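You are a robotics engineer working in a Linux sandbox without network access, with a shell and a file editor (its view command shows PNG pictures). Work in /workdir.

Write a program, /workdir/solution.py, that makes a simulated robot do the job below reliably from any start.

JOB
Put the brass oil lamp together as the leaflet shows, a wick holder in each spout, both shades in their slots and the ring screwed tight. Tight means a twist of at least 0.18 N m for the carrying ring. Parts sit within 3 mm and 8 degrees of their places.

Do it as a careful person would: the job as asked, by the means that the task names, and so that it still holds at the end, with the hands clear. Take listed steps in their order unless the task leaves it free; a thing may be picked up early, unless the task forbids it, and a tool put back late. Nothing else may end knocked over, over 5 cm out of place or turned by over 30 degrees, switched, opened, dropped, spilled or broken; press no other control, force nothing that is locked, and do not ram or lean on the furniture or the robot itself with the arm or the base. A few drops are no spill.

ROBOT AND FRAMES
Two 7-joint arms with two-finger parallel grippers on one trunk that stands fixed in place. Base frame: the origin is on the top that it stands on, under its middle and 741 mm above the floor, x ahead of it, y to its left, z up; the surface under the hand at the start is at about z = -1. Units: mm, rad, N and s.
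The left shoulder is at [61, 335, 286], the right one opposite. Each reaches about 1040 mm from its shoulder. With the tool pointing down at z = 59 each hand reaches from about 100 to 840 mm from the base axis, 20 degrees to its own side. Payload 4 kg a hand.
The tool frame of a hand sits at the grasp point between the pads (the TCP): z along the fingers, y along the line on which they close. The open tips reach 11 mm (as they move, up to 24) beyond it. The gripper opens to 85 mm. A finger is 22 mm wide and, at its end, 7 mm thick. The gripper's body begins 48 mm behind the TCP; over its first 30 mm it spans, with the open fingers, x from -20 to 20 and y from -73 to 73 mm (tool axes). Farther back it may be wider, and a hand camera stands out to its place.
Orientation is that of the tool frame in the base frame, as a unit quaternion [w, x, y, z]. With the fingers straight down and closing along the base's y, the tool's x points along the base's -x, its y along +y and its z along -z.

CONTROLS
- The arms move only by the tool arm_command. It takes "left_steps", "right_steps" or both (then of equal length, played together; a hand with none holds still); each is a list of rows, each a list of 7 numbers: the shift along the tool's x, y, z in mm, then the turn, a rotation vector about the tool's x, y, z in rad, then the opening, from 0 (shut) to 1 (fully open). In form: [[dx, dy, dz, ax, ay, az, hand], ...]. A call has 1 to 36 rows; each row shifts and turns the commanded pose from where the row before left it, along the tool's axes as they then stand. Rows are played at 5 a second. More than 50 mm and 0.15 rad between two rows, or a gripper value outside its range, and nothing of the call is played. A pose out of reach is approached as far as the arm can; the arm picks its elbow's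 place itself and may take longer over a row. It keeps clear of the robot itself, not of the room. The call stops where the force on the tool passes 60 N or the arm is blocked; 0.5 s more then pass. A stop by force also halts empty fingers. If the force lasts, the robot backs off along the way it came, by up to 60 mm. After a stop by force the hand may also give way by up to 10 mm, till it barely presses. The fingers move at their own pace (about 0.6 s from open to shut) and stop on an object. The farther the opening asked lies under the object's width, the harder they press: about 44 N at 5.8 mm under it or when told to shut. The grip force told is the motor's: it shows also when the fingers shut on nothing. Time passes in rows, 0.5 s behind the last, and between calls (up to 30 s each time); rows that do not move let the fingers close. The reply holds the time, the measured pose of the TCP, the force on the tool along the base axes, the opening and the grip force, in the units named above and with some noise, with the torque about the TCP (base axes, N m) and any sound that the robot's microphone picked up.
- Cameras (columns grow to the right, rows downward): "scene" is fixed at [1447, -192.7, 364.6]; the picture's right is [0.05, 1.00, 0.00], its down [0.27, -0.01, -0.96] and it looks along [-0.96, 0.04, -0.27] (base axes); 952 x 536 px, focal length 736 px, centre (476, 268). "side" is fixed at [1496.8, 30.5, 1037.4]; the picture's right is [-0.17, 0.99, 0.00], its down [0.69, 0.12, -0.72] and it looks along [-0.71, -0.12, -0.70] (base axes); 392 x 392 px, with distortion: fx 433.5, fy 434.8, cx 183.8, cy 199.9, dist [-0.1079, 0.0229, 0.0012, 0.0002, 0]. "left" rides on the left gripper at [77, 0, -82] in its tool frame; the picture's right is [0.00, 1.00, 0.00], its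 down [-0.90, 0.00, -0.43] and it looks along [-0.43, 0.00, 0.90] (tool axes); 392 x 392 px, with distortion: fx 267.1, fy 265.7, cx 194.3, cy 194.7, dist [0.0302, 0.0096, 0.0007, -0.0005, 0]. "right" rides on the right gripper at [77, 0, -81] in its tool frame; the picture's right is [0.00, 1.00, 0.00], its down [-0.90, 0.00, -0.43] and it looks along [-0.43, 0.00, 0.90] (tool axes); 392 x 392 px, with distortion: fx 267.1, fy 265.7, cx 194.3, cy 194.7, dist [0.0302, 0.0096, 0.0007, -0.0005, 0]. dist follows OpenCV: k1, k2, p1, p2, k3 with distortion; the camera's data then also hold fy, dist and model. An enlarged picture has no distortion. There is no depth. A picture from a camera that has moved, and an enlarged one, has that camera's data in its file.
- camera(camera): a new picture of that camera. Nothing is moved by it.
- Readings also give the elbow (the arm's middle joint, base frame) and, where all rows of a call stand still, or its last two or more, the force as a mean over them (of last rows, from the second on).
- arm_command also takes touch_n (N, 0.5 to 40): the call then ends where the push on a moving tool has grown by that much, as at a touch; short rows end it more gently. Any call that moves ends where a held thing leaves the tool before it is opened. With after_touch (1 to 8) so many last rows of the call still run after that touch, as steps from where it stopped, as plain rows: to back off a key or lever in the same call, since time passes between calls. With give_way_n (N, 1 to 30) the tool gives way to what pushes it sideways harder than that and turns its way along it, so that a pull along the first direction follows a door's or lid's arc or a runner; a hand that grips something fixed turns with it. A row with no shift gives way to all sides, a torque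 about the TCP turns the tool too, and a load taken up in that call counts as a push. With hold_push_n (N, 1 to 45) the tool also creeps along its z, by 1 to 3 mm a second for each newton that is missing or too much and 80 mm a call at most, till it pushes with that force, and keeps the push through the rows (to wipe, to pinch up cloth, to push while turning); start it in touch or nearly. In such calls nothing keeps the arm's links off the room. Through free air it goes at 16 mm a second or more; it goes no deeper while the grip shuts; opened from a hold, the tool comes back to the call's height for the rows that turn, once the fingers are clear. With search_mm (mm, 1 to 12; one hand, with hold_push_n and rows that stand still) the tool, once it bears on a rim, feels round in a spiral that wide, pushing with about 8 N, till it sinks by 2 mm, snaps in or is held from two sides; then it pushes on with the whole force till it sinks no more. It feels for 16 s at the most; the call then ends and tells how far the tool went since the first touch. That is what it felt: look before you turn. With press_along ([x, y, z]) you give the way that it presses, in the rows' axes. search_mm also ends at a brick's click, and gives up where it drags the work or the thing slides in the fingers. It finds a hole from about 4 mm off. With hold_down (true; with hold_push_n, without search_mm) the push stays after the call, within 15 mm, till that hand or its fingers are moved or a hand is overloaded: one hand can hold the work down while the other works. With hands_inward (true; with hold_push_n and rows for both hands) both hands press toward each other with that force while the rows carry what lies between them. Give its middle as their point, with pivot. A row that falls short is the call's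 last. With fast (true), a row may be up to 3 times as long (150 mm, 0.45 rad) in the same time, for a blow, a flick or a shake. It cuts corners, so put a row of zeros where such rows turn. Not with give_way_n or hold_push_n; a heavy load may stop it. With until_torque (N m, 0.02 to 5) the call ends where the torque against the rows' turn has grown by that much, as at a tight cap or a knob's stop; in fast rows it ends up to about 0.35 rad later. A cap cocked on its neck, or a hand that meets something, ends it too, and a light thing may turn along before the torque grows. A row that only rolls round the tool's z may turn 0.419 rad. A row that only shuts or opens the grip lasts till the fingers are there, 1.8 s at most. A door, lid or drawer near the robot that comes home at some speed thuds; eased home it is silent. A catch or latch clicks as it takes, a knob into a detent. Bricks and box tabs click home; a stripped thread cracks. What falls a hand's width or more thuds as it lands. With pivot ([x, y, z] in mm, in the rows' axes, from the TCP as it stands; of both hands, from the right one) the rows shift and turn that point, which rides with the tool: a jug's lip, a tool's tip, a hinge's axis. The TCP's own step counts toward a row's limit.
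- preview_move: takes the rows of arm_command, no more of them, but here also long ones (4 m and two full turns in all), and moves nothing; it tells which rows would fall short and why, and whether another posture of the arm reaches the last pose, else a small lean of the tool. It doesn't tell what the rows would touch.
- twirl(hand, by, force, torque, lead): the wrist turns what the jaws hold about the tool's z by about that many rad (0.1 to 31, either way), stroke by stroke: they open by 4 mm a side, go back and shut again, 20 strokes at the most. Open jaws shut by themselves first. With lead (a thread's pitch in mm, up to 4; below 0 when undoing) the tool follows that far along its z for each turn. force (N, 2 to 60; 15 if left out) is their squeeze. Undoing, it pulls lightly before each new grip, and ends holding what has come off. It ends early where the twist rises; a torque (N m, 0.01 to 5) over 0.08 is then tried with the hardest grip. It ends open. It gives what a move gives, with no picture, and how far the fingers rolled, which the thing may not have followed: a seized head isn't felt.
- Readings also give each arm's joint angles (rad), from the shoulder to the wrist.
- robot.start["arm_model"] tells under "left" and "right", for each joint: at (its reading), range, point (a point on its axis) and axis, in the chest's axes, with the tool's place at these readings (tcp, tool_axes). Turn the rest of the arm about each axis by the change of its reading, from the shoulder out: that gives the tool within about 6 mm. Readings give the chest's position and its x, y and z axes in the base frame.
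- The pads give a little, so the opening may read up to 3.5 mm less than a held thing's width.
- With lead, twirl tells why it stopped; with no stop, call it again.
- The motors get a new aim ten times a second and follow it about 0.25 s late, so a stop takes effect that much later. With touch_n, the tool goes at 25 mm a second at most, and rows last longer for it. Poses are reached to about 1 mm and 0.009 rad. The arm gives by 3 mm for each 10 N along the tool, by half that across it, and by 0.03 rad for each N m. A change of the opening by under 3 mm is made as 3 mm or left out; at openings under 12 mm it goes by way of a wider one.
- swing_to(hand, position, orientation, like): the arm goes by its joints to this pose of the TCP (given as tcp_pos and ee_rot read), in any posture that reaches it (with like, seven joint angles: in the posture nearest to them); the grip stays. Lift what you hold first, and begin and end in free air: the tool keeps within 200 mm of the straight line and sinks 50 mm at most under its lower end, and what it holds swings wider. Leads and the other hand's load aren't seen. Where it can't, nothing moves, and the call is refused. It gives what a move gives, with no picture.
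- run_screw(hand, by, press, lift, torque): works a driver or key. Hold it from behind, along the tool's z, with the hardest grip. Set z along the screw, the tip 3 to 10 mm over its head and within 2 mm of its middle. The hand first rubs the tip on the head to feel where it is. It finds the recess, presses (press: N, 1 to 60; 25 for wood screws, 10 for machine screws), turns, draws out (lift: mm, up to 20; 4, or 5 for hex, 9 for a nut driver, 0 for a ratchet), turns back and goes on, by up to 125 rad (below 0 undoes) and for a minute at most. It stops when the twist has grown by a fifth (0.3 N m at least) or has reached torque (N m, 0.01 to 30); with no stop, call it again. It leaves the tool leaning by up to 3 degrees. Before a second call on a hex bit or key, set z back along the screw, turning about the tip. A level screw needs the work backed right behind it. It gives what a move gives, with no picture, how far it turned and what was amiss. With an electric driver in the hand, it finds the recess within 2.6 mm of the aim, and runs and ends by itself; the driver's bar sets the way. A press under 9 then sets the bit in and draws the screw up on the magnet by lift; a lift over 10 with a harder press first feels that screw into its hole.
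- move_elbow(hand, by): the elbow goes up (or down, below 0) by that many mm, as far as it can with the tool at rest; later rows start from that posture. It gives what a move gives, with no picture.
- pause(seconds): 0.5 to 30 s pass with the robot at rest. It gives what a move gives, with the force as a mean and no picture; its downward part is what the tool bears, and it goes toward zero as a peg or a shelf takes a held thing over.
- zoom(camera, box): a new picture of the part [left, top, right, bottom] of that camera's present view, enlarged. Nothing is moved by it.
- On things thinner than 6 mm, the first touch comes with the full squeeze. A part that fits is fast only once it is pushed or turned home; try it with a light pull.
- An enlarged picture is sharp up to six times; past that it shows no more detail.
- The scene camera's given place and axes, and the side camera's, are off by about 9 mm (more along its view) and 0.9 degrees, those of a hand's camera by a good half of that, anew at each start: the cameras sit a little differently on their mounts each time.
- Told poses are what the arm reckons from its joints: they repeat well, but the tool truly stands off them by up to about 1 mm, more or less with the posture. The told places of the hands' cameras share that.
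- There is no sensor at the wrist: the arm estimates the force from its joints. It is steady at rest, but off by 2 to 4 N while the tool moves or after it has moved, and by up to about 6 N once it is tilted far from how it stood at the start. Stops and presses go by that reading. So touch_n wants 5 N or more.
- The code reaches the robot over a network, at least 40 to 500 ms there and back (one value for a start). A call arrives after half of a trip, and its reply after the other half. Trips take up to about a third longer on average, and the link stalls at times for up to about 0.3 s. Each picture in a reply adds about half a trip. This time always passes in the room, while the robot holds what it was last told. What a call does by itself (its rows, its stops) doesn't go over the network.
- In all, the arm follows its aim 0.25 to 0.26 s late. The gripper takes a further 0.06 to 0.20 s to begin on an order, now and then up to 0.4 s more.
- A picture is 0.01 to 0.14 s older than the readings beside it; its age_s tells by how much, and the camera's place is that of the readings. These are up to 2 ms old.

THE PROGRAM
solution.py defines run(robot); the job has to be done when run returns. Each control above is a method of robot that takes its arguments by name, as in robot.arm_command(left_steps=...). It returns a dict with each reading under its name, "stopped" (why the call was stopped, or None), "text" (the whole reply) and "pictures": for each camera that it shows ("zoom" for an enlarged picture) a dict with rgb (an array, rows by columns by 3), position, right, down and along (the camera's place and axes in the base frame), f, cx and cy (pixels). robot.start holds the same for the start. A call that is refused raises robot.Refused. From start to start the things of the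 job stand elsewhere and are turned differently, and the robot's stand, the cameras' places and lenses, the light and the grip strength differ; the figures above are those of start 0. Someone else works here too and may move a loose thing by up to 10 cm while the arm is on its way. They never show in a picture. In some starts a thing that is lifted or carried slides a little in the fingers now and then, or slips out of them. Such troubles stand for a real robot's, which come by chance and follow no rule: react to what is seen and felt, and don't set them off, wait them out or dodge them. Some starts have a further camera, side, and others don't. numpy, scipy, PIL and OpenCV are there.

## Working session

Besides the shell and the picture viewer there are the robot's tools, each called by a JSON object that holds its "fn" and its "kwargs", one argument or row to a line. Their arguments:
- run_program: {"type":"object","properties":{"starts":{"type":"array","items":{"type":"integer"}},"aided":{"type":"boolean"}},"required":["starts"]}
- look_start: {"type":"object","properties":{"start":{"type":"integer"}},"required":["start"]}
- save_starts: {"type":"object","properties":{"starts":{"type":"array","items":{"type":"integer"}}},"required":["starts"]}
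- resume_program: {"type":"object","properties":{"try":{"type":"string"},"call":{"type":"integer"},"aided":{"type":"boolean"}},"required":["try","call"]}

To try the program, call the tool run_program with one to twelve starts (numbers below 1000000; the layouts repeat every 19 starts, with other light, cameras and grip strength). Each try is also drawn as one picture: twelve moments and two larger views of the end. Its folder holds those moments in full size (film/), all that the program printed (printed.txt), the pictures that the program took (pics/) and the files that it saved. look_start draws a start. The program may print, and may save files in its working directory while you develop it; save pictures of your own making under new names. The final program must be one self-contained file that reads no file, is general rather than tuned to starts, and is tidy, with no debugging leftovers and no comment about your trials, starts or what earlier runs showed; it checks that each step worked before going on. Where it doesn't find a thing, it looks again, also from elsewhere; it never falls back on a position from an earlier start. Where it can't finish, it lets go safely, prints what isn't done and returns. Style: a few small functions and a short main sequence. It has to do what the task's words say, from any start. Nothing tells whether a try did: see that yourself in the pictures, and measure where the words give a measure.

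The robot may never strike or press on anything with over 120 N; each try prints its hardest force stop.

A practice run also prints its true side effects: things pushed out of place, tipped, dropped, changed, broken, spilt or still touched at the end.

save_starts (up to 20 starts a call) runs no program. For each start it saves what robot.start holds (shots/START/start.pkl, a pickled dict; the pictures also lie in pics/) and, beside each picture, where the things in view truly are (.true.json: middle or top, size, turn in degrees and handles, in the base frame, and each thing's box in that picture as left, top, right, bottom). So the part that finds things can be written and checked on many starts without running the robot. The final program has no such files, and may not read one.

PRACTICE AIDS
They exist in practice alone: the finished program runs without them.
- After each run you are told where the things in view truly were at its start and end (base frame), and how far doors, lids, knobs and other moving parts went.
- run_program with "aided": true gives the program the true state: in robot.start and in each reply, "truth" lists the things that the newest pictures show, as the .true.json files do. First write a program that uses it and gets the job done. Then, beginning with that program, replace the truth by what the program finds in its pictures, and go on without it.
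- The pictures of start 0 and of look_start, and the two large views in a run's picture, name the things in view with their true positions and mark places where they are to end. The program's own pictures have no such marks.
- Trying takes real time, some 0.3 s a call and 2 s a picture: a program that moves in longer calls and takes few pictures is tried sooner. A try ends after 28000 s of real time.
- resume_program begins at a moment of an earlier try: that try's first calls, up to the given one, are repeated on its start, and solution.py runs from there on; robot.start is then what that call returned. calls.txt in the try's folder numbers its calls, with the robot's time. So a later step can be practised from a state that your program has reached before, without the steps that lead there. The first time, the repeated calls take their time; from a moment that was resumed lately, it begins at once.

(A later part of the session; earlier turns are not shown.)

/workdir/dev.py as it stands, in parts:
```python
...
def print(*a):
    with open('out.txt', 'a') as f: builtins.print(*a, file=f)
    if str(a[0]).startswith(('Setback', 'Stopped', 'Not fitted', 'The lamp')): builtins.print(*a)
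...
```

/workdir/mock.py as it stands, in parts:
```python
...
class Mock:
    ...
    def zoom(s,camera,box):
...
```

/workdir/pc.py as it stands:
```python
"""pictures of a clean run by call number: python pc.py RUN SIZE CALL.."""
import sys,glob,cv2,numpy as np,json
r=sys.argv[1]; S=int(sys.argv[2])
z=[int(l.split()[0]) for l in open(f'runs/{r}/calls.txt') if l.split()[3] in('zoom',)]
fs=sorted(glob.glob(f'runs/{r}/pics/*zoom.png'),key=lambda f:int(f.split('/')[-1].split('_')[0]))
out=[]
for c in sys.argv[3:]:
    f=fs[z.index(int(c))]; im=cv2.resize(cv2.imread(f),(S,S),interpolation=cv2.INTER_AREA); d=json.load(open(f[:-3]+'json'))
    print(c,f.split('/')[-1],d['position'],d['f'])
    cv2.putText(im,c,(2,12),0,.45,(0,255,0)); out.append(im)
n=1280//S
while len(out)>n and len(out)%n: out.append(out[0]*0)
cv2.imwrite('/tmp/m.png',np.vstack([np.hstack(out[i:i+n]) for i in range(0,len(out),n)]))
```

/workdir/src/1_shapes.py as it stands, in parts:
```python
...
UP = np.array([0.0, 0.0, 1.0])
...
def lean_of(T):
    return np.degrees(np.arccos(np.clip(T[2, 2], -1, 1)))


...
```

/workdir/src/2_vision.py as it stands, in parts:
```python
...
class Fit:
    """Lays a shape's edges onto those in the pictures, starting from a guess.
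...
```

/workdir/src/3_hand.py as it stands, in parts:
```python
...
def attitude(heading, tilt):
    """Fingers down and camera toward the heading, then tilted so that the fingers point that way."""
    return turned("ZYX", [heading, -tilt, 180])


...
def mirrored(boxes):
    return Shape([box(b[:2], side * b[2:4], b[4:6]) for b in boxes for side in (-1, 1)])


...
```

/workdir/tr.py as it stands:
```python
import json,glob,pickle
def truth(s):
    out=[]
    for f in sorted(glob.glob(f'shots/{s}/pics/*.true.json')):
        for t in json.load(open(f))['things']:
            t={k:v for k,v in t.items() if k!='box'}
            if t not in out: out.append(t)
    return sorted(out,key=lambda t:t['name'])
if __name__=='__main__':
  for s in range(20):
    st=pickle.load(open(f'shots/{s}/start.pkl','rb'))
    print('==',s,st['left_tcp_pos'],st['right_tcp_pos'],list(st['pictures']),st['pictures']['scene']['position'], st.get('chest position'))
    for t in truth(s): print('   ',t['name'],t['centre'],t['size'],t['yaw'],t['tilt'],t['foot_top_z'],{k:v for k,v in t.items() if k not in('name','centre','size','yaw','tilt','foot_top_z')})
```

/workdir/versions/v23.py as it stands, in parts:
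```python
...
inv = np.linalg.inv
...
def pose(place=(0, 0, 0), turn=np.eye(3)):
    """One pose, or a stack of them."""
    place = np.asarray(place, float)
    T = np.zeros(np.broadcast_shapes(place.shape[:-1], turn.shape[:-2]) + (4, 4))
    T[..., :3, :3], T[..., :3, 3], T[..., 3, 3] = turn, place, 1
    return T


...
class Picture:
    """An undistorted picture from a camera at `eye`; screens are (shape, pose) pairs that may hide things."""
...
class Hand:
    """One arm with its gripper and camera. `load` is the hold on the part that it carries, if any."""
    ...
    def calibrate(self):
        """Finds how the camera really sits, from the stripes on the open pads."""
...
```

View /tmp/m.png

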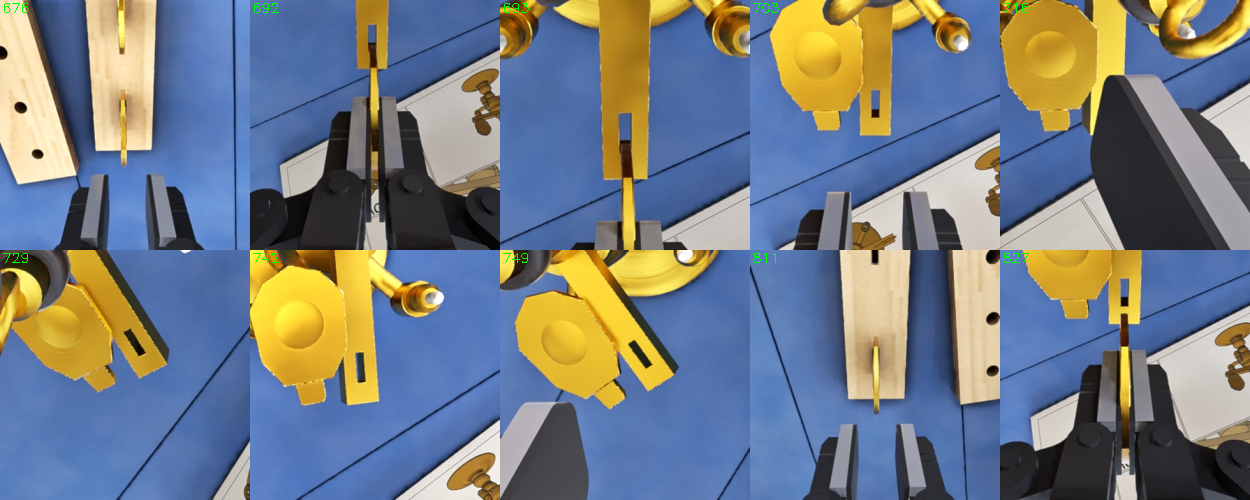

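```bash
cd /workdir && cat src/3_hand.py; cat > solution.py <<'E'
def run(robot):
    print(robot.start["text"][:1500])
    for s in ("left","right"):
        robot.camera(camera=s)
E
```

```text
# ---------------------------------------------------------------- hands

FULL_OPENING, SAFE_HEIGHT, ELBOW_HEIGHT = 85, 380, 520
SHOULDER, UPPER_ARM, FOREARM, WRIST = np.array([60.0, 330.0, 286.0]), 421, 314, 310


def attitude(heading, tilt):
    """Fingers down and camera toward the heading, then tilted so that the fingers point that way."""
    return turned("ZYX", [heading, -tilt, 180])


def angles_of(T):
    """The heading and the tilt of a tool."""
    return np.degrees([np.arctan2(T[0, 1], -T[1, 1]), np.arctan2(T[2, 0], -T[2, 2])])


def tip_depth(opening):
    return np.sqrt(57.15 ** 2 - (opening / 2 - 5.1) ** 2) - 32.5


def hand_boxes(opening):
    """The hand as boxes mirrored in y: ranges of x, y and z in the tool frame, and the rounding."""
    y, tip = opening / 2, tip_depth(opening)
    return np.array([[-11, 11, y, y + 6.5, tip - 38, tip, 2],  # pad
                     [-7.5, 7.5, y + 6, y + 13, tip - 45, tip - 6, 2],  # finger
                     [-19.5, 19.5, y + 3, y + 20, tip - 75, tip - 38, 5],  # inner knuckle
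                     [-13, 13, y + 10, y + 32, -90, tip - 50, 6],  # outer knuckle
                     [-20, 20, -45, 45, -100, -48, 5],  # palm
                     [-34, 34, -45, 45, -110, -76, 8],  # heel of the palm
                     [-10, 10, 30, 62 + y / 6, -101, tip - 72, 6],  # link
                     [-56, -32, -17, 17, -116, -77, 2],  # plug
                     [66, 99, -22, 22, -111, -77, 10],  # camera
                     [-38, 38, -45, 45, -240, -96, 15],  # body
                     [0, 75, -46, 46, -165, -110, 10],  # camera mount
                     [-65, 65, -65, 65, -370, -200, 55]])  # wrist


def mirrored(boxes):
    return Shape([box(b[:2], side * b[2:4], b[4:6]) for b in boxes for side in (-1, 1)])


def fingers(opening):
    return mirrored(hand_boxes(opening)[:5])


PAD_STRIPES = mirrored(np.array([[10.98, 11, 42.55, 44.1, -26, 8.3], [10.98, 11, 44.1, 49.15, -26, 8.3]]))
TRUNK = Shape([lathe((54, -5), (51, 55)), box((-100, 53), (-27, 27), (55, 118)),
               np.vstack([circle(20, 100) - [20, 0, 0], circle(20, 700) - [120, 0, 0]])]
              + [piece + SHOULDER * [1, side, 0] for side in (-1, 1)
                 for piece in (lathe((48, 0), (50, 340)), box((-51, 51), (-51, 51), (-5, 8)))])


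def rows_through(start, way, opening, stride, swing):
    rows = []
    for here, there in zip([start, *way], way):
        change = inv(here) @ there
        turn = Rotation.from_matrix(change[:3, :3]).as_rotvec()
        count = int(max(norm(change[:3, 3]) / stride, norm(turn) / swing)) + 1
        for i in range(count):
            shift = Rotation.from_rotvec(-turn * i / count).apply(change[:3, 3] / count)
            rows.append(np.r_[shift, turn / count, opening / FULL_OPENING].tolist())
    return rows


class Hand:
    """One arm with its gripper and camera. `load` is the hold on the part that it carries, if any."""

    def __init__(self, robot, side):
        self.robot, self.side, self.reply = robot, side, robot.start
        self.opening, self.load, self.heard_fall = FULL_OPENING, None, False
        self.outward = 1 if side == "left" else -1
        self.shoulder = SHOULDER * [1, self.outward, 1]
        self.rest = shifted(attitude(30 * self.outward, 0), (380, 560 * self.outward, SAFE_HEIGHT))
        self.lens = robot.start["pictures"][side]
        axes = Rotation.from_matrix(np.array([self.lens[k] for k in ("right", "down", "along")]).T)
        self.mount = inv(self.at) @ pose(self.lens["position"], axes.as_matrix())

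    def reading(self, name):
        return np.array(self.reply[f"{self.side}_{name}"])

    @property
    def at(self):
        return pose(self.reading("tcp_pos"), Rotation.from_quat(np.roll(self.reading("ee_rot"), -1)).as_matrix())

    def is_parked(self):
        return norm((self.at - self.rest)[:3, 3]) < 10

    def is_up(self):
        return self.at[2, 3] > SAFE_HEIGHT - 35

    def wrist_at(self, T):
        return T[:3, 3] - WRIST * T[:3, 2]

    def bearing_at(self, T):
        x, y, _ = self.wrist_at(T) - self.shoulder
        return np.degrees(np.arctan2(y, x))

    def twist_at(self, T):
        return wrapped(angles_of(T)[0] - self.bearing_at(T))

    def elbow_at(self, T):
        """The highest place that the elbow can have with the tool at T."""
        ahead = self.wrist_at(T) - self.shoulder
        along = (UPPER_ARM ** 2 - FOREARM ** 2 + ahead @ ahead) / (2 * norm(ahead))
        ahead /= norm(ahead)
        across = UP - ahead * ahead[2]
        return self.shoulder + along * ahead + np.sqrt(max(UPPER_ARM ** 2 - along ** 2, 0)) * across / norm(across)

    def strain(self, T):
        """How near the arm is to its limits with the tool at T; infinite beyond them."""
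        ahead = self.wrist_at(T) - self.shoulder
        bend = np.degrees(np.arccos(np.clip((self.wrist_at(T) - self.elbow_at(T)) @ T[:3, 2] / FOREARM, -1, 1)))
        slack = np.array([UPPER_ARM + FOREARM - 6 - norm(ahead), norm(ahead) - 255, norm(ahead[:2]) - 40,
                          3 * (120 - bend), 3 * (150 - abs(self.bearing_at(T)))])
        return (50 / (slack + 5)).sum() + (self.twist_at(T) / 150) ** 4 if slack.min() > 0 else np.inf

    def play(self, rows, **manner):
        """Plays the rows and tells whether all of them ran."""
        for begin in range(0, len(rows), 36):
            try:
                self.reply = self.robot.arm_command(**{f"{self.side}_steps": rows[begin:begin + 36]}, **manner)
            except self.robot.Refused:
                return False
            self.heard_fall |= "thud" in self.reply["text"]
            if self.reply["stopped"] or "out of reach" in self.reply["text"]:
                return False
        return True

    def stay(self, count=1, **manner):
        self.play([[0, 0, 0, 0, 0, 0, self.opening / FULL_OPENING]] * count, **manner)

    def roll(self, angle, **manner):
        count = int(abs(angle) / 22) + 1
        row = [0, 0, 0, 0, 0, float(np.radians(angle / count)), self.opening / FULL_OPENING]
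        return self.play([row] * count, **manner)

    def set_opening(self, opening):
        self.opening = float(opening)
        self.stay()

    def release(self, play):
        self.set_opening(self.load.width + play)
        self.load = None

    def go(self, *way, stride=40, swing=0.14, **manner):
        return self.play(rows_through(self.at, way, self.opening, stride, swing), **manner)

    def can_go(self, *way):
        rows = rows_through(self.at, way, self.opening, 1000, 1.6)
        try:
            return "every row is in reach" in self.robot.preview_move(**{f"{self.side}_steps": rows})["text"]
        except self.robot.Refused:
            return False

    def move(self, *way, **manner):
        if not (self.can_go(*way) and self.go(*way, **manner)):
            raise Setback(f"the {self.side} hand did not get through")

    def settle(self, T):
        """Goes to a pose as exactly as the arm can."""
        self.move(T, stride=15, touch_n=9)
        for _ in range(3):
            miss = T[:3, 3] - self.at[:3, 3]
            if abs(miss[:2]).max() > 0.55:
                self.go(shifted(self.at, 0.8 * miss))

    def swing(self, T):
        """Goes by the joints into a posture with the elbow up, and tells whether there was a way."""
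        for _ in range(3):
            with contextlib.suppress(self.robot.Refused):
                self.reply = self.robot.swing_to(
                    hand=self.side, position=T[:3, 3].tolist(),
                    orientation=np.roll(Rotation.from_matrix(T[:3, :3]).as_quat(), 1).tolist(),
                    like=[float(np.radians(-self.outward * self.bearing_at(T))), 0, 0, 1.5, 0, 1, 0])
                return True
        return False

    def raise_elbow(self, height=np.inf):
        """Lifts a sagging elbow; the lower it is, the less it may sag."""
        elbow = self.reading("elbow")[2]
        sag = min(self.elbow_at(self.at)[2], height) - elbow
        if sag > np.interp(elbow, (380, ELBOW_HEIGHT), (5, 40)):
            with contextlib.suppress(self.robot.Refused):
                self.reply = self.robot.move_elbow(hand=self.side, by=float(min(0.9 * sag, 200)))

    def follow(self, way):
        """Goes a long way in legs and lifts the elbow after each, so that the arm stays above the leaflet."""
        leg = []
        for T in way:
            leg.append(T)
            if T is way[-1] or norm(self.wrist_at(T) - self.wrist_at(self.at)) + 3 * angle_between(T, self.at) > 200:
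                self.move(*leg, stride=35 if self.load else 45)
                self.raise_elbow(ELBOW_HEIGHT)
                leg = []

    def picture(self, point=None, radius=0):
        """An undistorted picture of the surroundings of a point, or of all that the camera sees."""
        whole = Picture(self.lens, self.at @ self.mount)
        middle, half = whole.size / 2, whole.size[0] / 2
        if point is not None:
            half = np.clip(radius * whole.scale_at(point), half / 6, half)
            middle = np.clip(whole.project(point), half, whole.size - half)
        frame = np.clip(np.r_[middle - half, middle + half], 0, whole.size[0]).tolist()
        data = self.robot.zoom(camera=self.side, box=frame)["pictures"]["zoom"]
        return Picture(data, whole.eye, [(fingers(self.reading("grip_width")), self.at), (TRUNK, pose())])

    def calibrate(self):
        """Finds how the camera really sits, from the stripes on the open pads."""
        pictures = [self.picture(apply(self.at, (11, y, -11)), 33) for y in (-46, 46)]
        for picture in pictures:
            picture.eye, picture.screens = self.mount, []
        best = Fit(PAD_STRIPES, pose(), pictures, (4, 4, 4, 0.3, 0.3, 0.3))
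        for scatter in (5, 2) * 12:
            guess = pose(best.pose[:3, 3] + scatter * RANDOM.normal(size=3))
            best = best_of([best, Fit(PAD_STRIPES, guess, pictures, (2, 2, 2, 0.3, 0.3, 0.3))])
        self.mount = inv(best.pose) @ self.mount
        return best.quality > 0.85
```

{"fn": "resume_program", "kwargs": {
  "try": "026_start61",
  "call": 697
}}

```text
start 61: the program ran to its end; ended at 997 s after 2 calls; force stops 0; side effects: lamp shade0 is still touched; picture: runs/027_start61/film.png
truly, at the start (base frame, mm): lamp foot middle [557.0, -281.0, 100.0], turned -157.0 degrees; vase turning middle [699.0, -213.0, 16.0], turned -97.0 degrees; ball turning middle [502.0, 5.0, 5.0], turned -21.0 degrees; oil font middle [716.0, -464.0, 13.0], turned -3.0 degrees; wick holder middle [301.0, 122.0, 13.0], turned -168.0 degrees; wick holder middle [364.0, 100.0, 13.0], turned 22.0 degrees; wick holder middle [290.0, -168.0, 13.0], turned -8.0 degrees; wick holder middle [378.0, 154.0, 13.0], turned -70.0 degrees; font cover middle [365.0, -243.0, 2.0], turned -177.0 degrees; shade arm middle [848.0, -279.0, 1.0], turned 154.0 degrees; lamp shade middle [258.0, 21.0, 34.0], turned 130.0 degrees; lamp shade middle [211.0, 76.0, 34.0], turned 130.0 degrees; spool turning middle [449.0, -69.0, 15.0], turned -60.0 degrees; wooden collar middle [257.0, 196.0, 1.0], turned -56.0 degrees; carrying ring middle [390.0, -135.0, 3.0], turned -76.0 degrees; oil lamp leaflet middle [358.0, -496.0, 128.0], turned 145.0 degrees
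truly, at the end (base frame, mm): lamp foot middle [557.0, -281.0, 100.0], turned -157.0 degrees; vase turning middle [557.0, -281.0, 38.0], turned -91.0 degrees; ball turning middle [557.0, -281.0, 69.0], turned 2.0 degrees; oil font middle [557.0, -280.0, 97.0], turned 23.0 degrees; wick holder middle [581.0, -223.0, 115.0], turned -156.0 degrees; wick holder middle [615.0, -303.0, 115.0], turned 16.0 degrees; wick holder middle [534.0, -338.0, 115.0], turned -15.0 degrees; wick holder middle [500.0, -257.0, 115.0], turned -71.0 degrees; font cover middle [557.0, -280.0, 122.0], turned -168.0 degrees; shade arm middle [557.0, -280.0, 135.0], turned -157.0 degrees; lamp shade middle [487.0, -310.0, 175.0], turned 23.0 degrees; lamp shade middle [211.0, 76.0, 34.0], turned 130.0 degrees; spool turning middle [557.0, -280.0, 161.0], turned -53.0 degrees; wooden collar middle [557.0, -281.0, 187.0], turned -48.0 degrees; carrying ring middle [557.0, -281.0, 220.0], turned -21.0 degrees; oil lamp leaflet middle [358.0, -496.0, 128.0], turned 145.0 degrees
t: 996.5
left_tcp_pos: [379.9, 560.1, 379.7]
left_ee_rot: [0.0, 0.966, 0.259, -0.001]
left_ft_force: [-0.2, -0.9, -0.7]
left_moment: [0.21, 0.06, 0.07]
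left_grip_width: 51.7
left_grip_force: 0.1
left_joint angles: [-0.641, 0.192, -0.017, 1.408, 0.005, 1.541, 0.098]
left_elbow: [121.0, 382.1, 699.1]
right_tcp_pos: [493.1, -306.8, 201.7]
right_ee_rot: [0.002, 0.98, 0.197, 0.006]
right_ft_force: [1.6, 1.3, 12.7]
right_moment: [0.04, -0.24, 0.12]
right_grip_width: 2.7
right_grip_force: 16.1
right_joint angles: [-0.674, 0.723, -1.23, 1.696, 0.726, 1.244, -0.328]
right_elbow: [267.9, -507.9, 606.0]
right joints allow a turn about the tool's z of: [4.538, -3.84]
chest position: [-0.1, 0.0, 285.7]
chest axes: [[1.0, 0.0, 0.0002], [0.0, 1.0, -0.0001], [-0.0002, 0.0001, 1.0]]
```

View /workdir/runs/026_start60/film.png

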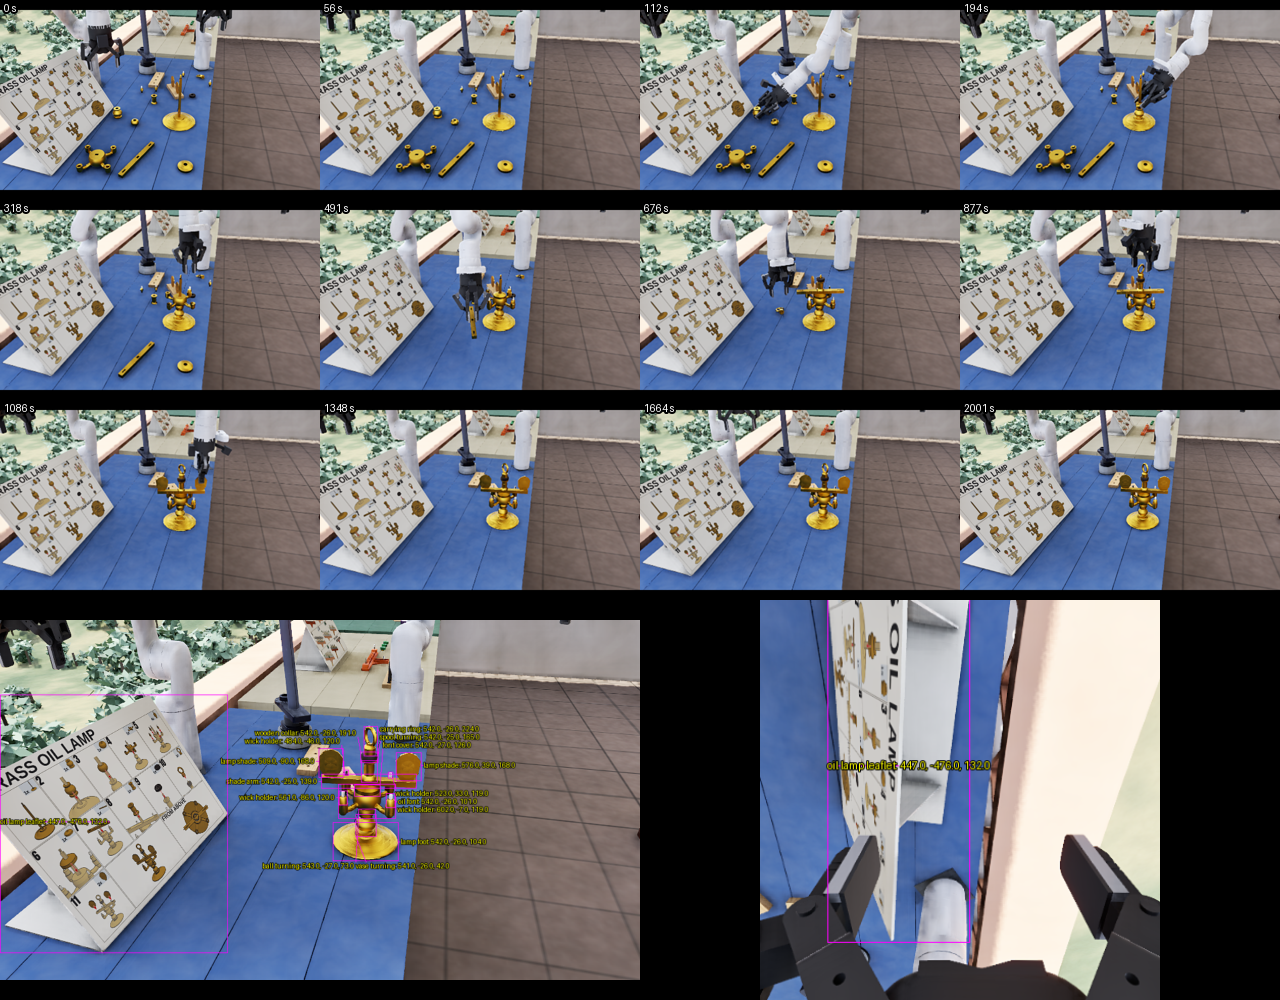

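```bash
cd /workdir && cp versions/v23.py solution.py; python - <<'E'
import cv2,glob,numpy as np
fs=sorted(glob.glob('runs/026_start60/film/*.png')); out=[]
for f in fs[2:10]:
    im=cv2.imread(f); h,w=im.shape[:2]
    c=im[int(.15*h):int(.8*h), int(.45*w):int(.7*w)].copy(); c=cv2.resize(c,(160,234),interpolation=cv2.INTER_AREA)
    cv2.line(c,(110,0),(110,234),(0,0,255),1); cv2.putText(c,f.split('_')[-1][:-4],(2,12),0,.45,(0,255,0)); out.append(c)
cv2.imwrite('/tmp/m.png',np.hstack(out))
E
awk '$2>860 && $2<1250' runs/026_start60/calls.txt | grep -v preview | awk '{printf "%s:%s:%s ", $1,int($2),substr($4,1,1)}' | fold -w 200
```

```text
647:862:a 648:866:a 649:866:a 650:868:a 651:873:a 652:874:a 653:877:a 654:880:a 655:881:a 656:883:a 657:886:a 658:887:a 659:888:a 660:890:a 661:891:a 662:892:a 663:893:a 664:894:a 665:895:a 666:897:a 
667:899:a 669:901:a 672:903:a 674:905:a 675:906:a 676:906:z 679:909:a 681:910:a 682:911:a 683:911:z 686:914:a 688:915:a 689:916:a 690:916:z 693:933:a 695:934:a 696:934:a 697:934:z 700:937:a 702:939:a 
703:939:a 704:939:z 707:943:a 709:944:a 710:945:a 711:945:z 715:959:a 717:962:a 719:964:a 720:964:z 722:966:a 724:968:a 725:969:a 726:972:a 729:974:a 731:976:a 733:977:a 734:977:z 735:978:z 737:980:a 
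738:982:a 739:986:a 740:987:a 741:988:a 743:990:a 744:990:z 747:994:a 749:996:a 750:997:a 751:997:z 752:1005:s 756:1009:a 758:1011:a 760:1013:a 762:1014:a 763:1014:z 765:1016:a 767:1019:a 768:1020:a 7
69:1022:a 772:1025:a 774:1027:a 776:1028:a 777:1028:z 778:1029:z 780:1031:a 781:1032:a 782:1033:a 783:1034:a 784:1035:a 785:1036:a 786:1038:a 787:1055:a 789:1057:a 792:1061:a 793:1061:z 794:1062:z 796
:1064:a 797:1065:a 798:1065:a 799:1066:a 800:1068:a 801:1085:a 802:1086:a 803:1087:a 804:1088:a 805:1106:a 807:1107:a 810:1110:a 811:1111:z 812:1111:z 814:1113:a 815:1115:a 816:1128:a 817:1129:a 818:1
146:a 819:1148:a 821:1150:a 822:1150:z 825:1154:a 827:1157:a 829:1158:a 830:1159:a 833:1162:a 835:1163:a 836:1164:a 839:1166:a 841:1168:a 842:1169:a 843:1169:z 844:1170:z 845:1171:z 846:1171:z 847:117
2:z 848:1173:z 849:1173:z 852:1177:a 854:1180:a 858:1183:a 860:1184:a 861:1185:a 862:1185:z 863:1186:z 864:1186:z 867:1190:a 869:1191:a 870:1192:a 871:1192:z 872:1193:z 873:1193:z 876:1197:a 878:1198:
a 879:1199:a 880:1199:z 881:1200:z 882:1200:z 883:1201:z 884:1202:z 887:1206:a 889:1207:a 890:1208:a 891:1208:z 892:1209:z 893:1210:z 894:1210:z 895:1211:z 898:1216:a 900:1217:a 901:1217:a 902:1217:z 
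903:1218:z 904:1219:z 905:1224:s 907:1227:a 908:1228:z 909:1228:z 911:1234:a 912:1234:z 913:1234:z 914:1234:z 915:1236:z 916:1242:s 918:1244:a 919:1244:z 921:1248:a 922:1248:z 923:1248:z 924:1249:z 92
5:1249:z 926:1249:z 
```

View /tmp/m.png

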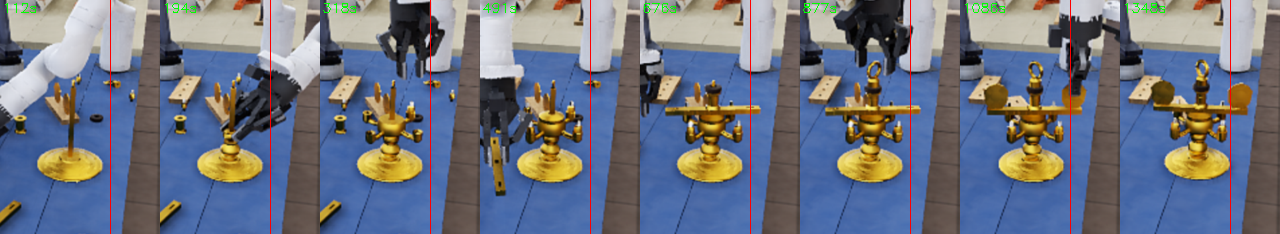

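```bash
cd /workdir && python pc.py 026_start60 250 734 735 763 777 778 793 794 811 812 822
```

```text
734 786_zoom.png [533.7, -34.9, 297.4] 561.4
735 787_zoom.png [533.8, -34.9, 297.6] 812.8
763 816_zoom.png [351.6, 42.3, 214.8] 454.6
777 830_zoom.png [588.8, 87.2, 297.4] 512.2
778 831_zoom.png [588.7, 87.2, 297.7] 745.8
793 847_zoom.png [589.3, 91.8, 297.0] 521.2
794 848_zoom.png [589.3, 91.7, 297.2] 749.2
811 866_zoom.png [589.5, 92.6, 297.3] 526.0
812 867_zoom.png [589.5, 92.6, 297.5] 753.1
822 878_zoom.png [605.3, 118.8, 347.5] 683.5
```

View /tmp/m.png

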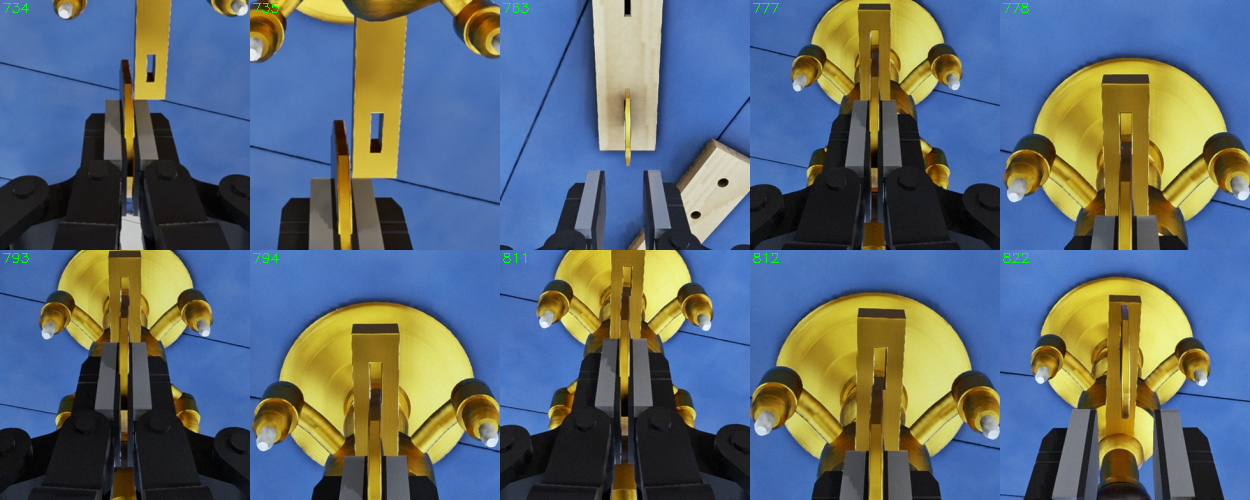

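```bash
cd /workdir && cat > probe.py <<'E'
def run(robot):
    print("\n".join(l for l in robot.start["text"].split("\n") if not any(k in l for k in ("joint","elbow","chest"))))
E
cp probe.py solution.py; cat gain.py | head -50; cat dev.py | head -80
```

```text
"""survey replay under other exposure: python gain.py GAIN RUN..."""
import sys,warnings; warnings.simplefilter('ignore')
from sv import *
g=float(sys.argv[1])
for run in sys.argv[2:]:
    s=int(run.split('start')[1]); tr=[t for t in truth(s%19) if kind_of(t)]; b=Bench(); n=0
    for c in log_of(run):
        if c['tag']=='take': break
        if c['tag']!='look_around': continue
        c=dict(c); c['png']=cv2.imencode('.png',np.clip(cv2.imdecode(c['png'],1)*g,0,255).astype(np.uint8))[1]; p=pic_of(c)
        if p.f<300:
            n+=1
            if n>6: break
            sc=Scene(p,b.table); b.loose=[q for q in b.loose if not sc.lacks(q)]
        else: b.study(p)
    st=state(b,tr)
    print(g,run[4:],'missing',[t['name'].split()[-1][:6]+str(t['centre'][:2]) for i,t in enumerate(tr) if st[i]=='.'],st[len(tr):],flush=True)


import pickle, time, builtins, traceback
import warnings; warnings.simplefilter("ignore")
np.set_printoptions(precision=2, suppress=True, linewidth=200)
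LOG, T0 = [], time.time()
def print(*a):
    with open('out.txt', 'a') as f: builtins.print(*a, file=f)
    if str(a[0]).startswith(('Setback', 'Stopped', 'Not fitted', 'The lamp')): builtins.print(*a)
def show(T): return f"{T[:3,3]} {Rotation.from_matrix(T[:3,:3]).as_euler('ZYX',degrees=True)}"
_picture = Hand.picture
def picture(self, *a, **k):
    p = _picture(self, *a, **k); p.n = len(LOG)
    LOG.append(dict(png=cv2.imencode('.png', p.rgb.astype(np.uint8))[1], f=p.f, cx=p.centre[0]+.5, cy=p.centre[1]+.5, eye=p.eye, at=self.at, side=self.side,
                    w=float(self.reading('grip_width')), q=self.reading('joint angles'), tag=traceback.extract_stack()[-2].name, t=self.reply['t'], fits=[], truth=self.robot.truth))
    return p
Hand.picture = picture
class Spy:
    def __init__(s, robot): s.robot, s.start, s.Refused, s.n, s.truth = robot, robot.start, robot.Refused, 0, None
    def __getattr__(s, name):
        def call(**k):
            s.n += 1
            try: r = getattr(s.robot, name)(**k)
            except s.Refused as e: print(f'#{s.n}', name, 'REFUSED', str(e)[:200]); raise
            if name == 'zoom': s.truth = r.get('truth')
            elif name == 'preview_move':
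                if 'every row is in reach' not in r['text']: print(f'#{s.n} preview', len(list(k.values())[0]), r['text'][:230].replace('\n', ' '))
            else:
                h = k.get('hand') or ('left' if 'left_steps' in k else 'right')
                ex = [l[:260] for l in r['text'].split('\n') if not l.startswith(('t:', 'left_', 'right_', 'chest', 'hardest', 'stops so')) and 'joints allow' not in l]
                T = pose(r[h+'_tcp_pos'], Rotation.from_quat(np.roll(r[h+'_ee_rot'], -1)).as_matrix())
                who = [f.name for f in traceback.extract_stack()[:-1] if f.name not in ('play', 'go', 'move')][-1]
                print(f'#{s.n} t{r["t"]}', who, h[0], show(T), 'w', r[h+'_grip_width'], 'F', r[h+'_ft_force'], 'Mz', r[h+'_moment'][2], 'q', np.round(r[h+'_joint angles'], 1), *ex)
            return r
        return call
_run = run
def run(robot):
    try: _run(Spy(robot))
    except Exception: print(traceback.format_exc()); builtins.print(traceback.format_exc()[-150:])
    finally:
        pickle.dump(LOG, open('log.pkl', 'wb')); print('real', round(time.time()-T0), 'cpu', round(time.process_time()))
_Fit = Fit.__init__
def _fit(self, shape, guess, pictures, *a, **k):
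    _Fit(self, shape, guess, pictures, *a, **k)
    name = next((n for n, v in globals().items() if v is shape or isinstance(v, Kind) and v.shape is shape), None)
    if hasattr(pictures[0], 'n'): LOG[pictures[0].n]['fits'].append((name, self.pose, self.quality, guess))
Fit.__init__ = _fit
def safe(f, *a):
    try: return f and f(*a)
    except Exception as e: print('   hook error', repr(e))
def hook(name, before=None, after=None):
    f = globals()[name]
    def g(*a, **k):
        s = safe(before, *a)
        try: r = f(*a, **k)
        except Setback as e: print('   !!', name, e); raise
        safe(after, r, s, *a)
        return r
    globals()[name] = g
def nearest_truth(hand, part):
    mid = apply(part.pose, part.kind.shape.bounds[0, 4:6].mean() * UP)
    ts = [t for t in hand.robot.truth or [] if part.kind.name in t['name']]
    if not ts: return ''
    t = min(ts, key=lambda t: norm(mid - t['centre']))
    return f"err {mid - t['centre']} true yaw {t['yaw']} tilt {t['tilt']}"
def quals(): return f"pic {len(LOG)-1} q {np.array([f[2] for f in LOG[-1]['fits']][-14:])}"
hook('survey', after=lambda r, s, b, h, *a: print('   table', round(b.table, 1), 'foot', b.foot and show(b.foot.pose), 'puzzles', np.round(b.puzzles).tolist(), 'missing', [k.name for k in KINDS if b.missing(k)], [(p.kind.name[:5], *p.middle[:2].round().astype(int).tolist(), round(lean_of(p.pose))) for p in b.loose]))
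hook('advance', before=lambda b, h, seat: print('==', seat.kind.name, show(b.spare(seat.kind)[0].pose), 'cpu', round(time.process_time()), 'call', h[0].robot.n))
hook('examine', after=lambda r, s, b, h, k, p: print('   examined', k.name, p, b.loose[-1].examined and show(b.loose[-1].pose), nearest_truth(h[0], b.loose[-1]), 'pic', len(LOG) - 1))
hook('locate', after=lambda r, s, k, sc, *a: print('   located', len(sc), round(r[0], 2), show(r[1].pose)))
hook('pose_in_seat', after=lambda r, s, b, h, seat: print('   sits', seat.kind.name, r is not None, show(inv(b.fitted[seat].pose) @ max(LOG[-1]['fits'], key=lambda f: f[2])[1]), nearest_truth(h, b.fitted[seat]), quals()))
hook('feel_table', before=lambda b, h: b.table, after=lambda r, s, b, h: print('   felt table', round(s, 1), '->', round(b.table, 1)))
hook('release_twist', after=lambda r, s, h: print('   twist', round(r, 2)))
hook('screw_tight', after=lambda r, s, h: print('   tight', r))
hook('set_out', before=lambda b, h, o: print('   plans', len(o)), after=lambda r, s, *a: r and print('   plan', r.part.kind.name, 'fit' if r.seat else 'aside', round(r.cost), r.hand.side, 'take', angles_of(r.start @ r.hold.tool), 'leave', angles_of(r.goal @ r.hold.tool), 'w', r.hold.width, inv(r.hold.tool)[:3, 3]))
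hook('take', after=lambda r, s, b, plan: print('   took', show(plan.start), nearest_truth(plan.hand, Part(plan.part.kind, plan.start)), quals()))
def _inhand(r, s, b, hand):
    m = hand.load.kind.shape.middle; A, B = inv(s), inv(hand.load.tool)
    print('   in hand moved', apply(B, m) - apply(A, m), Rotation.from_matrix(B[:3, :3] @ A[:3, :3].T).as_rotvec(degrees=True), nearest_truth(hand, held_part(hand)), quals())
hook('look_in_hand', before=lambda b, hand: hand.load.tool, after=_inhand)
```

{"fn": "resume_program", "kwargs": {
  "try": "026_start61",
  "call": 682
}}

```text
start 61: the program ran to its end; ended at 982 s after 0 calls; force stops 0; side effects: lamp shade0 is still touched; picture: runs/028_start61/film.png
truly, at the start (base frame, mm): lamp foot middle [557.0, -281.0, 100.0], turned -157.0 degrees; vase turning middle [699.0, -213.0, 16.0], turned -97.0 degrees; ball turning middle [502.0, 5.0, 5.0], turned -21.0 degrees; oil font middle [716.0, -464.0, 13.0], turned -3.0 degrees; wick holder middle [301.0, 122.0, 13.0], turned -168.0 degrees; wick holder middle [364.0, 100.0, 13.0], turned 22.0 degrees; wick holder middle [290.0, -168.0, 13.0], turned -8.0 degrees; wick holder middle [378.0, 154.0, 13.0], turned -70.0 degrees; font cover middle [365.0, -243.0, 2.0], turned -177.0 degrees; shade arm middle [848.0, -279.0, 1.0], turned 154.0 degrees; lamp shade middle [258.0, 21.0, 34.0], turned 130.0 degrees; lamp shade middle [211.0, 76.0, 34.0], turned 130.0 degrees; spool turning middle [449.0, -69.0, 15.0], turned -60.0 degrees; wooden collar middle [257.0, 196.0, 1.0], turned -56.0 degrees; carrying ring middle [390.0, -135.0, 3.0], turned -76.0 degrees; oil lamp leaflet middle [358.0, -496.0, 128.0], turned 145.0 degrees
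truly, at the end (base frame, mm): lamp foot middle [557.0, -280.0, 100.0], turned -157.0 degrees; vase turning middle [557.0, -281.0, 38.0], turned -91.0 degrees; ball turning middle [557.0, -281.0, 69.0], turned 2.0 degrees; oil font middle [557.0, -280.0, 97.0], turned 23.0 degrees; wick holder middle [581.0, -223.0, 115.0], turned -156.0 degrees; wick holder middle [615.0, -303.0, 115.0], turned 16.0 degrees; wick holder middle [534.0, -338.0, 115.0], turned -15.0 degrees; wick holder middle [500.0, -256.0, 115.0], turned -71.0 degrees; font cover middle [557.0, -280.0, 122.0], turned -168.0 degrees; shade arm middle [557.0, -280.0, 135.0], turned -157.0 degrees; lamp shade middle [259.0, 20.0, 89.0], turned 131.0 degrees; lamp shade middle [211.0, 76.0, 34.0], turned 130.0 degrees; spool turning middle [557.0, -280.0, 161.0], turned -53.0 degrees; wooden collar middle [557.0, -281.0, 187.0], turned -48.0 degrees; carrying ring middle [557.0, -280.0, 220.0], turned -21.0 degrees; shade block middle [234.0, 48.0, 3.0], turned 130.0 degrees
t: 982.0
left_tcp_pos: [380.0, 560.1, 379.7]
left_ee_rot: [0.0, 0.966, 0.259, -0.001]
left_ft_force: [-0.2, -1.0, -0.9]
left_moment: [0.21, 0.07, 0.07]
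left_grip_width: 51.7
left_grip_force: 0.1
right_tcp_pos: [257.5, 21.2, 132.8]
right_ee_rot: [-0.004, 0.42, 0.908, 0.001]
right_ft_force: [0.4, 0.3, -1.5]
right_moment: [-0.01, 0.09, -0.06]
right_grip_width: 3.1
right_grip_force: 16.1
```

{"fn": "resume_program", "kwargs": {
  "try": "026_start60",
  "call": 781
}}

```text
start 60: the program ran to its end; ended at 1033 s after 0 calls; force stops 0; side effects: lamp shade1 is still touched; picture: runs/029_start60/film.png
truly, at the start (base frame, mm): lamp foot middle [544.0, -43.0, 104.0], turned 71.0 degrees; vase turning middle [419.0, -270.0, 20.0], turned -141.0 degrees; ball turning middle [497.0, -217.0, 9.0], turned -152.0 degrees; oil font middle [664.0, -387.0, 17.0], turned -113.0 degrees; wick holder middle [263.0, -41.0, 18.0], turned 31.0 degrees; wick holder middle [152.0, 162.0, 18.0], turned 36.0 degrees; wick holder middle [310.0, 241.0, 18.0], turned 160.0 degrees; wick holder middle [248.0, -111.0, 18.0], turned 125.0 degrees; font cover middle [784.0, -130.0, 6.0], turned 174.0 degrees; shade arm middle [696.0, -262.0, 5.0], turned 127.0 degrees; lamp shade middle [340.0, 40.0, 39.0], turned 175.0 degrees; lamp shade middle [269.0, 46.0, 39.0], turned 175.0 degrees; spool turning middle [367.0, -88.0, 19.0], turned 163.0 degrees; wooden collar middle [376.0, 104.0, 5.0], turned -136.0 degrees; carrying ring middle [192.0, 248.0, 7.0], turned -83.0 degrees; oil lamp leaflet middle [447.0, -476.0, 132.0], turned 142.0 degrees
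truly, at the end (base frame, mm): lamp foot middle [545.0, -44.0, 104.0], turned 71.0 degrees; vase turning middle [544.0, -43.0, 42.0], turned -140.0 degrees; ball turning middle [547.0, -44.0, 73.0], turned -155.0 degrees; oil font middle [546.0, -44.0, 101.0], turned -108.0 degrees; wick holder middle [490.0, -73.0, 120.0], turned 41.0 degrees; wick holder middle [518.0, 12.0, 119.0], turned 17.0 degrees; wick holder middle [601.0, -16.0, 119.0], turned 172.0 degrees; wick holder middle [573.0, -99.0, 120.0], turned 111.0 degrees; font cover middle [545.0, -44.0, 126.0], turned -174.0 degrees; shade arm middle [545.0, -43.0, 139.0], turned -109.0 degrees; lamp shade middle [522.0, -112.0, 168.0], turned -108.0 degrees; lamp shade middle [568.0, 27.0, 175.0], turned -109.0 degrees; spool turning middle [545.0, -43.0, 165.0], turned 144.0 degrees; wooden collar middle [545.0, -44.0, 191.0], turned -141.0 degrees; carrying ring middle [545.0, -44.0, 224.0], turned -164.0 degrees; oil lamp leaflet middle [447.0, -476.0, 132.0], turned 142.0 degrees
t: 1032.5
left_tcp_pos: [567.9, 26.8, 207.4]
left_ee_rot: [0.004, 0.817, 0.577, -0.001]
left_ft_force: [-0.5, -5.7, -1.4]
left_moment: [-0.01, 0.12, 0.01]
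left_grip_width: 3.3
left_grip_force: 20.2
right_tcp_pos: [380.4, -559.8, 380.1]
right_ee_rot: [0.001, 0.966, -0.257, 0.001]
right_ft_force: [-1.2, 0.0, 2.3]
right_moment: [0.01, 0.03, 0.15]
right_grip_width: 85.1
right_grip_force: 0.0
```

```bash
cd /workdir && cp versions/v23.py solution.py && cat > clean_log.py <<'E'
"""Rebuilds log entries (as in log.pkl) for a clean run: eye, at, side."""
import sys,glob,json,cv2,pickle,os,numpy as np
sys.path.insert(0,'/workdir/versions')
from v23 import *
def campose(d): return pose(d['position'],Rotation.from_matrix(np.array([d[k] for k in('right','down','along')]).T).as_matrix())
def load(run):
    cache=f'/tmp/cl_{run}.pkl'
    if os.path.exists(cache): return pickle.load(open(cache,'rb'))
    st=pickle.load(open('shots/1000/start.pkl','rb')); mounts={}
    class R: start=st
    calls=[l.split() for l in open(f'runs/{run}/calls.txt')]; z=[(int(c[0]),float(c[1])) for c in calls if c[3]=='zoom']
    fs=sorted(glob.glob(f'runs/{run}/pics/*zoom.json'),key=lambda f:int(f.split('/')[-1].split('_')[0]))
    ds=[json.load(open(f)) for f in fs]; told=Hand(R,'left').mount; out=[]
    for side,sg in(('left',1),('right',-1)):
        idx=[i for i,d in enumerate(ds[:14]) if d['position'][1]*sg>480 and d['f']>450][:6]
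        idx=[i for i in idx if i-idx[0]<6 and abs(ds[i]['f']-ds[idx[0]]['f'])<3][-2:]
        h=Hand(R,side); it=iter(idx)
        def picture(*a):
            i=next(it); return Picture(dict(ds[i],rgb=cv2.imread(fs[i][:-4]+'png')[...,::-1]),h.mount)
        h.picture=picture; ok=h.calibrate(); mounts[side]=h.mount
    for (c,t),f,d in zip(z,fs,ds): out.append(dict(d,call=c,t=t,file=f[:-4]+'png',at=campose(d)@inv(told)))
    pickle.dump((out,mounts),open(cache,'wb')); return out,mounts
E
python - <<'E'
import glob,json
for r in ['026_start61','026_start60']:
    for s in ('left','right'): print(open(f'runs/{r}/pics/000_{s}.json').read())
E
ls runs/026_start61/pics | sed 's/^[0-9]*_//' | sort | uniq -c; ls runs/*/log.pkl | wc -l; cat sv.py | head -30
```

```text
{"position": [297.0, -25.0, 322.4], "right": [0.0003, 1.0, -0.0002], "down": [0.9027, -0.0002, 0.4304], "along": [0.4305, -0.0003, -0.9027], "f": 267.1, "cx": 194.3, "cy": 194.7, "fy": 265.7, "dist": [0.0302, 0.0096, 0.0007, -0.0005, 0], "model": "radial", "age_s": 0.084}
{"position": [345.3, -407.0, 365.9], "right": [0.0003, 1.0, 0.0001], "down": [0.9019, -0.0003, 0.432], "along": [0.432, -0.0001, -0.9019], "f": 267.1, "cx": 194.3, "cy": 194.7, "fy": 265.7, "dist": [0.0302, 0.0096, 0.0007, -0.0005, 0], "model": "radial", "age_s": 0.098}
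{"position": [359.1, 141.4, 417.0], "right": [0.0014, 1.0, -0.001], "down": [0.9038, -0.0008, 0.4278], "along": [0.4278, -0.0016, -0.9038], "f": 267.1, "cx": 194.3, "cy": 194.7, "fy": 265.7, "dist": [0.0302, 0.0096, 0.0007, -0.0005, 0], "model": "radial", "age_s": 0.046}
{"position": [374.2, -302.7, 328.7], "right": [0.0017, 1.0, -0.0009], "down": [0.9025, -0.0011, 0.4308], "along": [0.4308, -0.0015, -0.9025], "f": 267.1, "cx": 194.3, "cy": 194.7, "fy": 265.7, "dist": [0.0302, 0.0096, 0.0007, -0.0005, 0], "model": "radial", "age_s": 0.027}
      1 left.json
      1 left.png
      1 right.json
      1 right.png
      1 scene.json
      1 scene.png
      1 side.json
      1 side.png
   1030 zoom.json
   1030 zoom.png
104
"""replay of surveys: python sv.py RUNPREFIX starts..."""
import sys
from off import *
from tr import truth
NAMES=dict(foot=FOOT,vase=VASE,ball=BALL,wick=WICK,cover=COVER,arm=BEAM,spool=SPOOL,collar=COLLAR,ring=RING)
def kind_of(t): return FONT if t['name']=='oil font' else SHADE if t['name']=='lamp shade' else next((v for a,v in NAMES.items() if a in t['name'].split() and 'board' not in t['name']),None)
def state(b,tr):
    out=''
    for t in tr:
        out+='#' if any(p.kind is kind_of(t) and norm(p.middle[:2]-t['centre'][:2])<12 for p in b.loose+b.lamp) else '.'
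    return out+' '+str([(p.kind.name[:5],*p.middle[:2].round().astype(int).tolist(),round(lean_of(p.pose))) for p in b.loose if not any(p.kind is kind_of(t) and norm(p.middle[:2]-t['centre'][:2])<12 for t in tr)])
if __name__=='__main__':
  for s in sys.argv[2:]:
    tr=[t for t in truth(int(s)%19) if kind_of(t)]; b=Bench(); last=''; hist=[]
    for p in pics(f'{sys.argv[1]}_start{s}'):
        if p.c['tag']=='take': break
        if p.c['tag']!='look_around': continue
        p.screens.append((TRUNK,pose()))
        if p.f<600 and not p.c['fits']:
            sc=Scene(p,b.table); b.loose=[q for q in b.loose if not sc.lacks(q)]; o='O'
        else: b.study(p); o='z'
        hist.append((p,o,state(b,tr)))
    print(s,hist[-1][2])
    for i,t in enumerate(tr):
        if hist[-1][2][i]=='.': print('   ',t['name'],t['centre'],' '.join(f"{o}{p.n}{st[i]}" for p,o,st in hist if p.holds(p.project(t['centre']))))
```

```bash
cd /workdir && cat > mkshade.py <<'E'
import warnings; warnings.simplefilter('ignore')
from clean_log import *
data=[]
stripes=mirrored(np.array([[10.98,11,1.55,3.1,-26+16.2-2.4,8.3+13.8],[10.98,11,3.1,8.15,-26+13.8,8.3+13.8]]))
for run in sorted(os.path.basename(r) for r in glob.glob('runs/02[26]_*')):
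    if not os.path.exists(f'runs/{run}/calls.txt'): continue
    L,M=load(run)
    for a,b in zip(L,L[1:]):
        if b['call']==a['call']+1 and 480<a['f']<600 and 600<b['f']<900 and 190<a['at'][2,3]<275 and lean_of(a['at'])>178 and a['t']>700:
            rgb=cv2.imread(a['file'])[...,::-1]
            q={s:Fit(stripes,pose(),[Picture(dict(a,rgb=rgb),M[s])],[.1]*6).quality for s in M}; s=max(q,key=q.get)
            data.append(dict(name=f"{run[4:].replace('start','')}:{a['call']}",rgb=rgb,f=a['f'],cx=a['cx'],cy=a['cy'],mount=M[s],guess=inv(pose(57*UP)@attitude(0,0)),at=a['at']))
            print(data[-1]['name'],round(a['f']),np.round(list(q.values()),2),end='; ')
for f in sorted(glob.glob('runs/0[12]*/log.pkl')):
    for i,c in enumerate(pickle.load(open(f,'rb'))):
        if c['tag']=='look_in_hand' and c['fits'] and c['fits'][0][0]=='SHADE' and c['w']<6:
            data.append(dict(name=f.split('/')[1].replace('_start','.')+f':{i}',rgb=cv2.imdecode(c['png'],1),f=c['f'],cx=c['cx'],cy=c['cy'],mount=inv(c['at'])@c['eye'],guess=inv(c['at'])@c['fits'][0][3],at=c['at']))
print(len(data)); pickle.dump(data,open('/tmp/shades.pkl','wb'))
E
timeout 570 python mkshade.py
```

```text
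120:717 483 [0.16 0.59]; 120:756 485 [0.06 0.62]; 42:709 512 [0.44 0.61]; 42:772 513 [0.45 0.57]; 43:691 516 [0.58 0.73]; 43:733 518 [0.51 0.74]; 45:689 560 [0.27 0.59]; 45:733 566 [0.28 0.55]; 46:683 540 [0.43 0.71]; 46:736 539 [0.37 0.65]; 47:683 495 [0.76 0.09]; 47:735 491 [0.42 0.69]; 49:694 528 [0.34 0.54]; 49:736 532 [0.38 0.56]; 50:1894 529 [0.5  0.77]; 50:1936 526 [0.61 0.77]; 52:670 514 [0.18 0.55]; 52:709 514 [0.13 0.67]; 58:822 531 [0.36 0.67]; 53:661 489 [0.31 0.7 ]; 53:700 488 [0.25 0.78]; 54:699 521 [0.36 0.78]; 54:743 518 [0.37 0.8 ]; 56:652 546 [0.22 0.56]; 56:691 548 [0.24 0.57]; 57:705 512 [0.49 0.3 ]; 57:755 517 [0.46 0.75]; 59:732 521 [0.16 0.6 ]; 59:779 517 [0.19 0.68]; 60:734 561 [0.2 0.7]; 60:777 512 [0.71 0.23]; 60:793 521 [0.75 0.26]; 60:811 526 [0.74 0.23]; 61:692 516 [0.3  0.68]; 61:827 514 [0.29 0.69]; 62:756 532 [0.4  0.68]; 64:703 504 [0.37 0.74]; 64:750 506 [0.31 0.76]; 65:1208 513 [0.21 0.78]; 65:1255 510 [0.17 0.74]; 66:688 529 [0.27 0.63]; 66:734 531 [0.27 0.73]; 168
```

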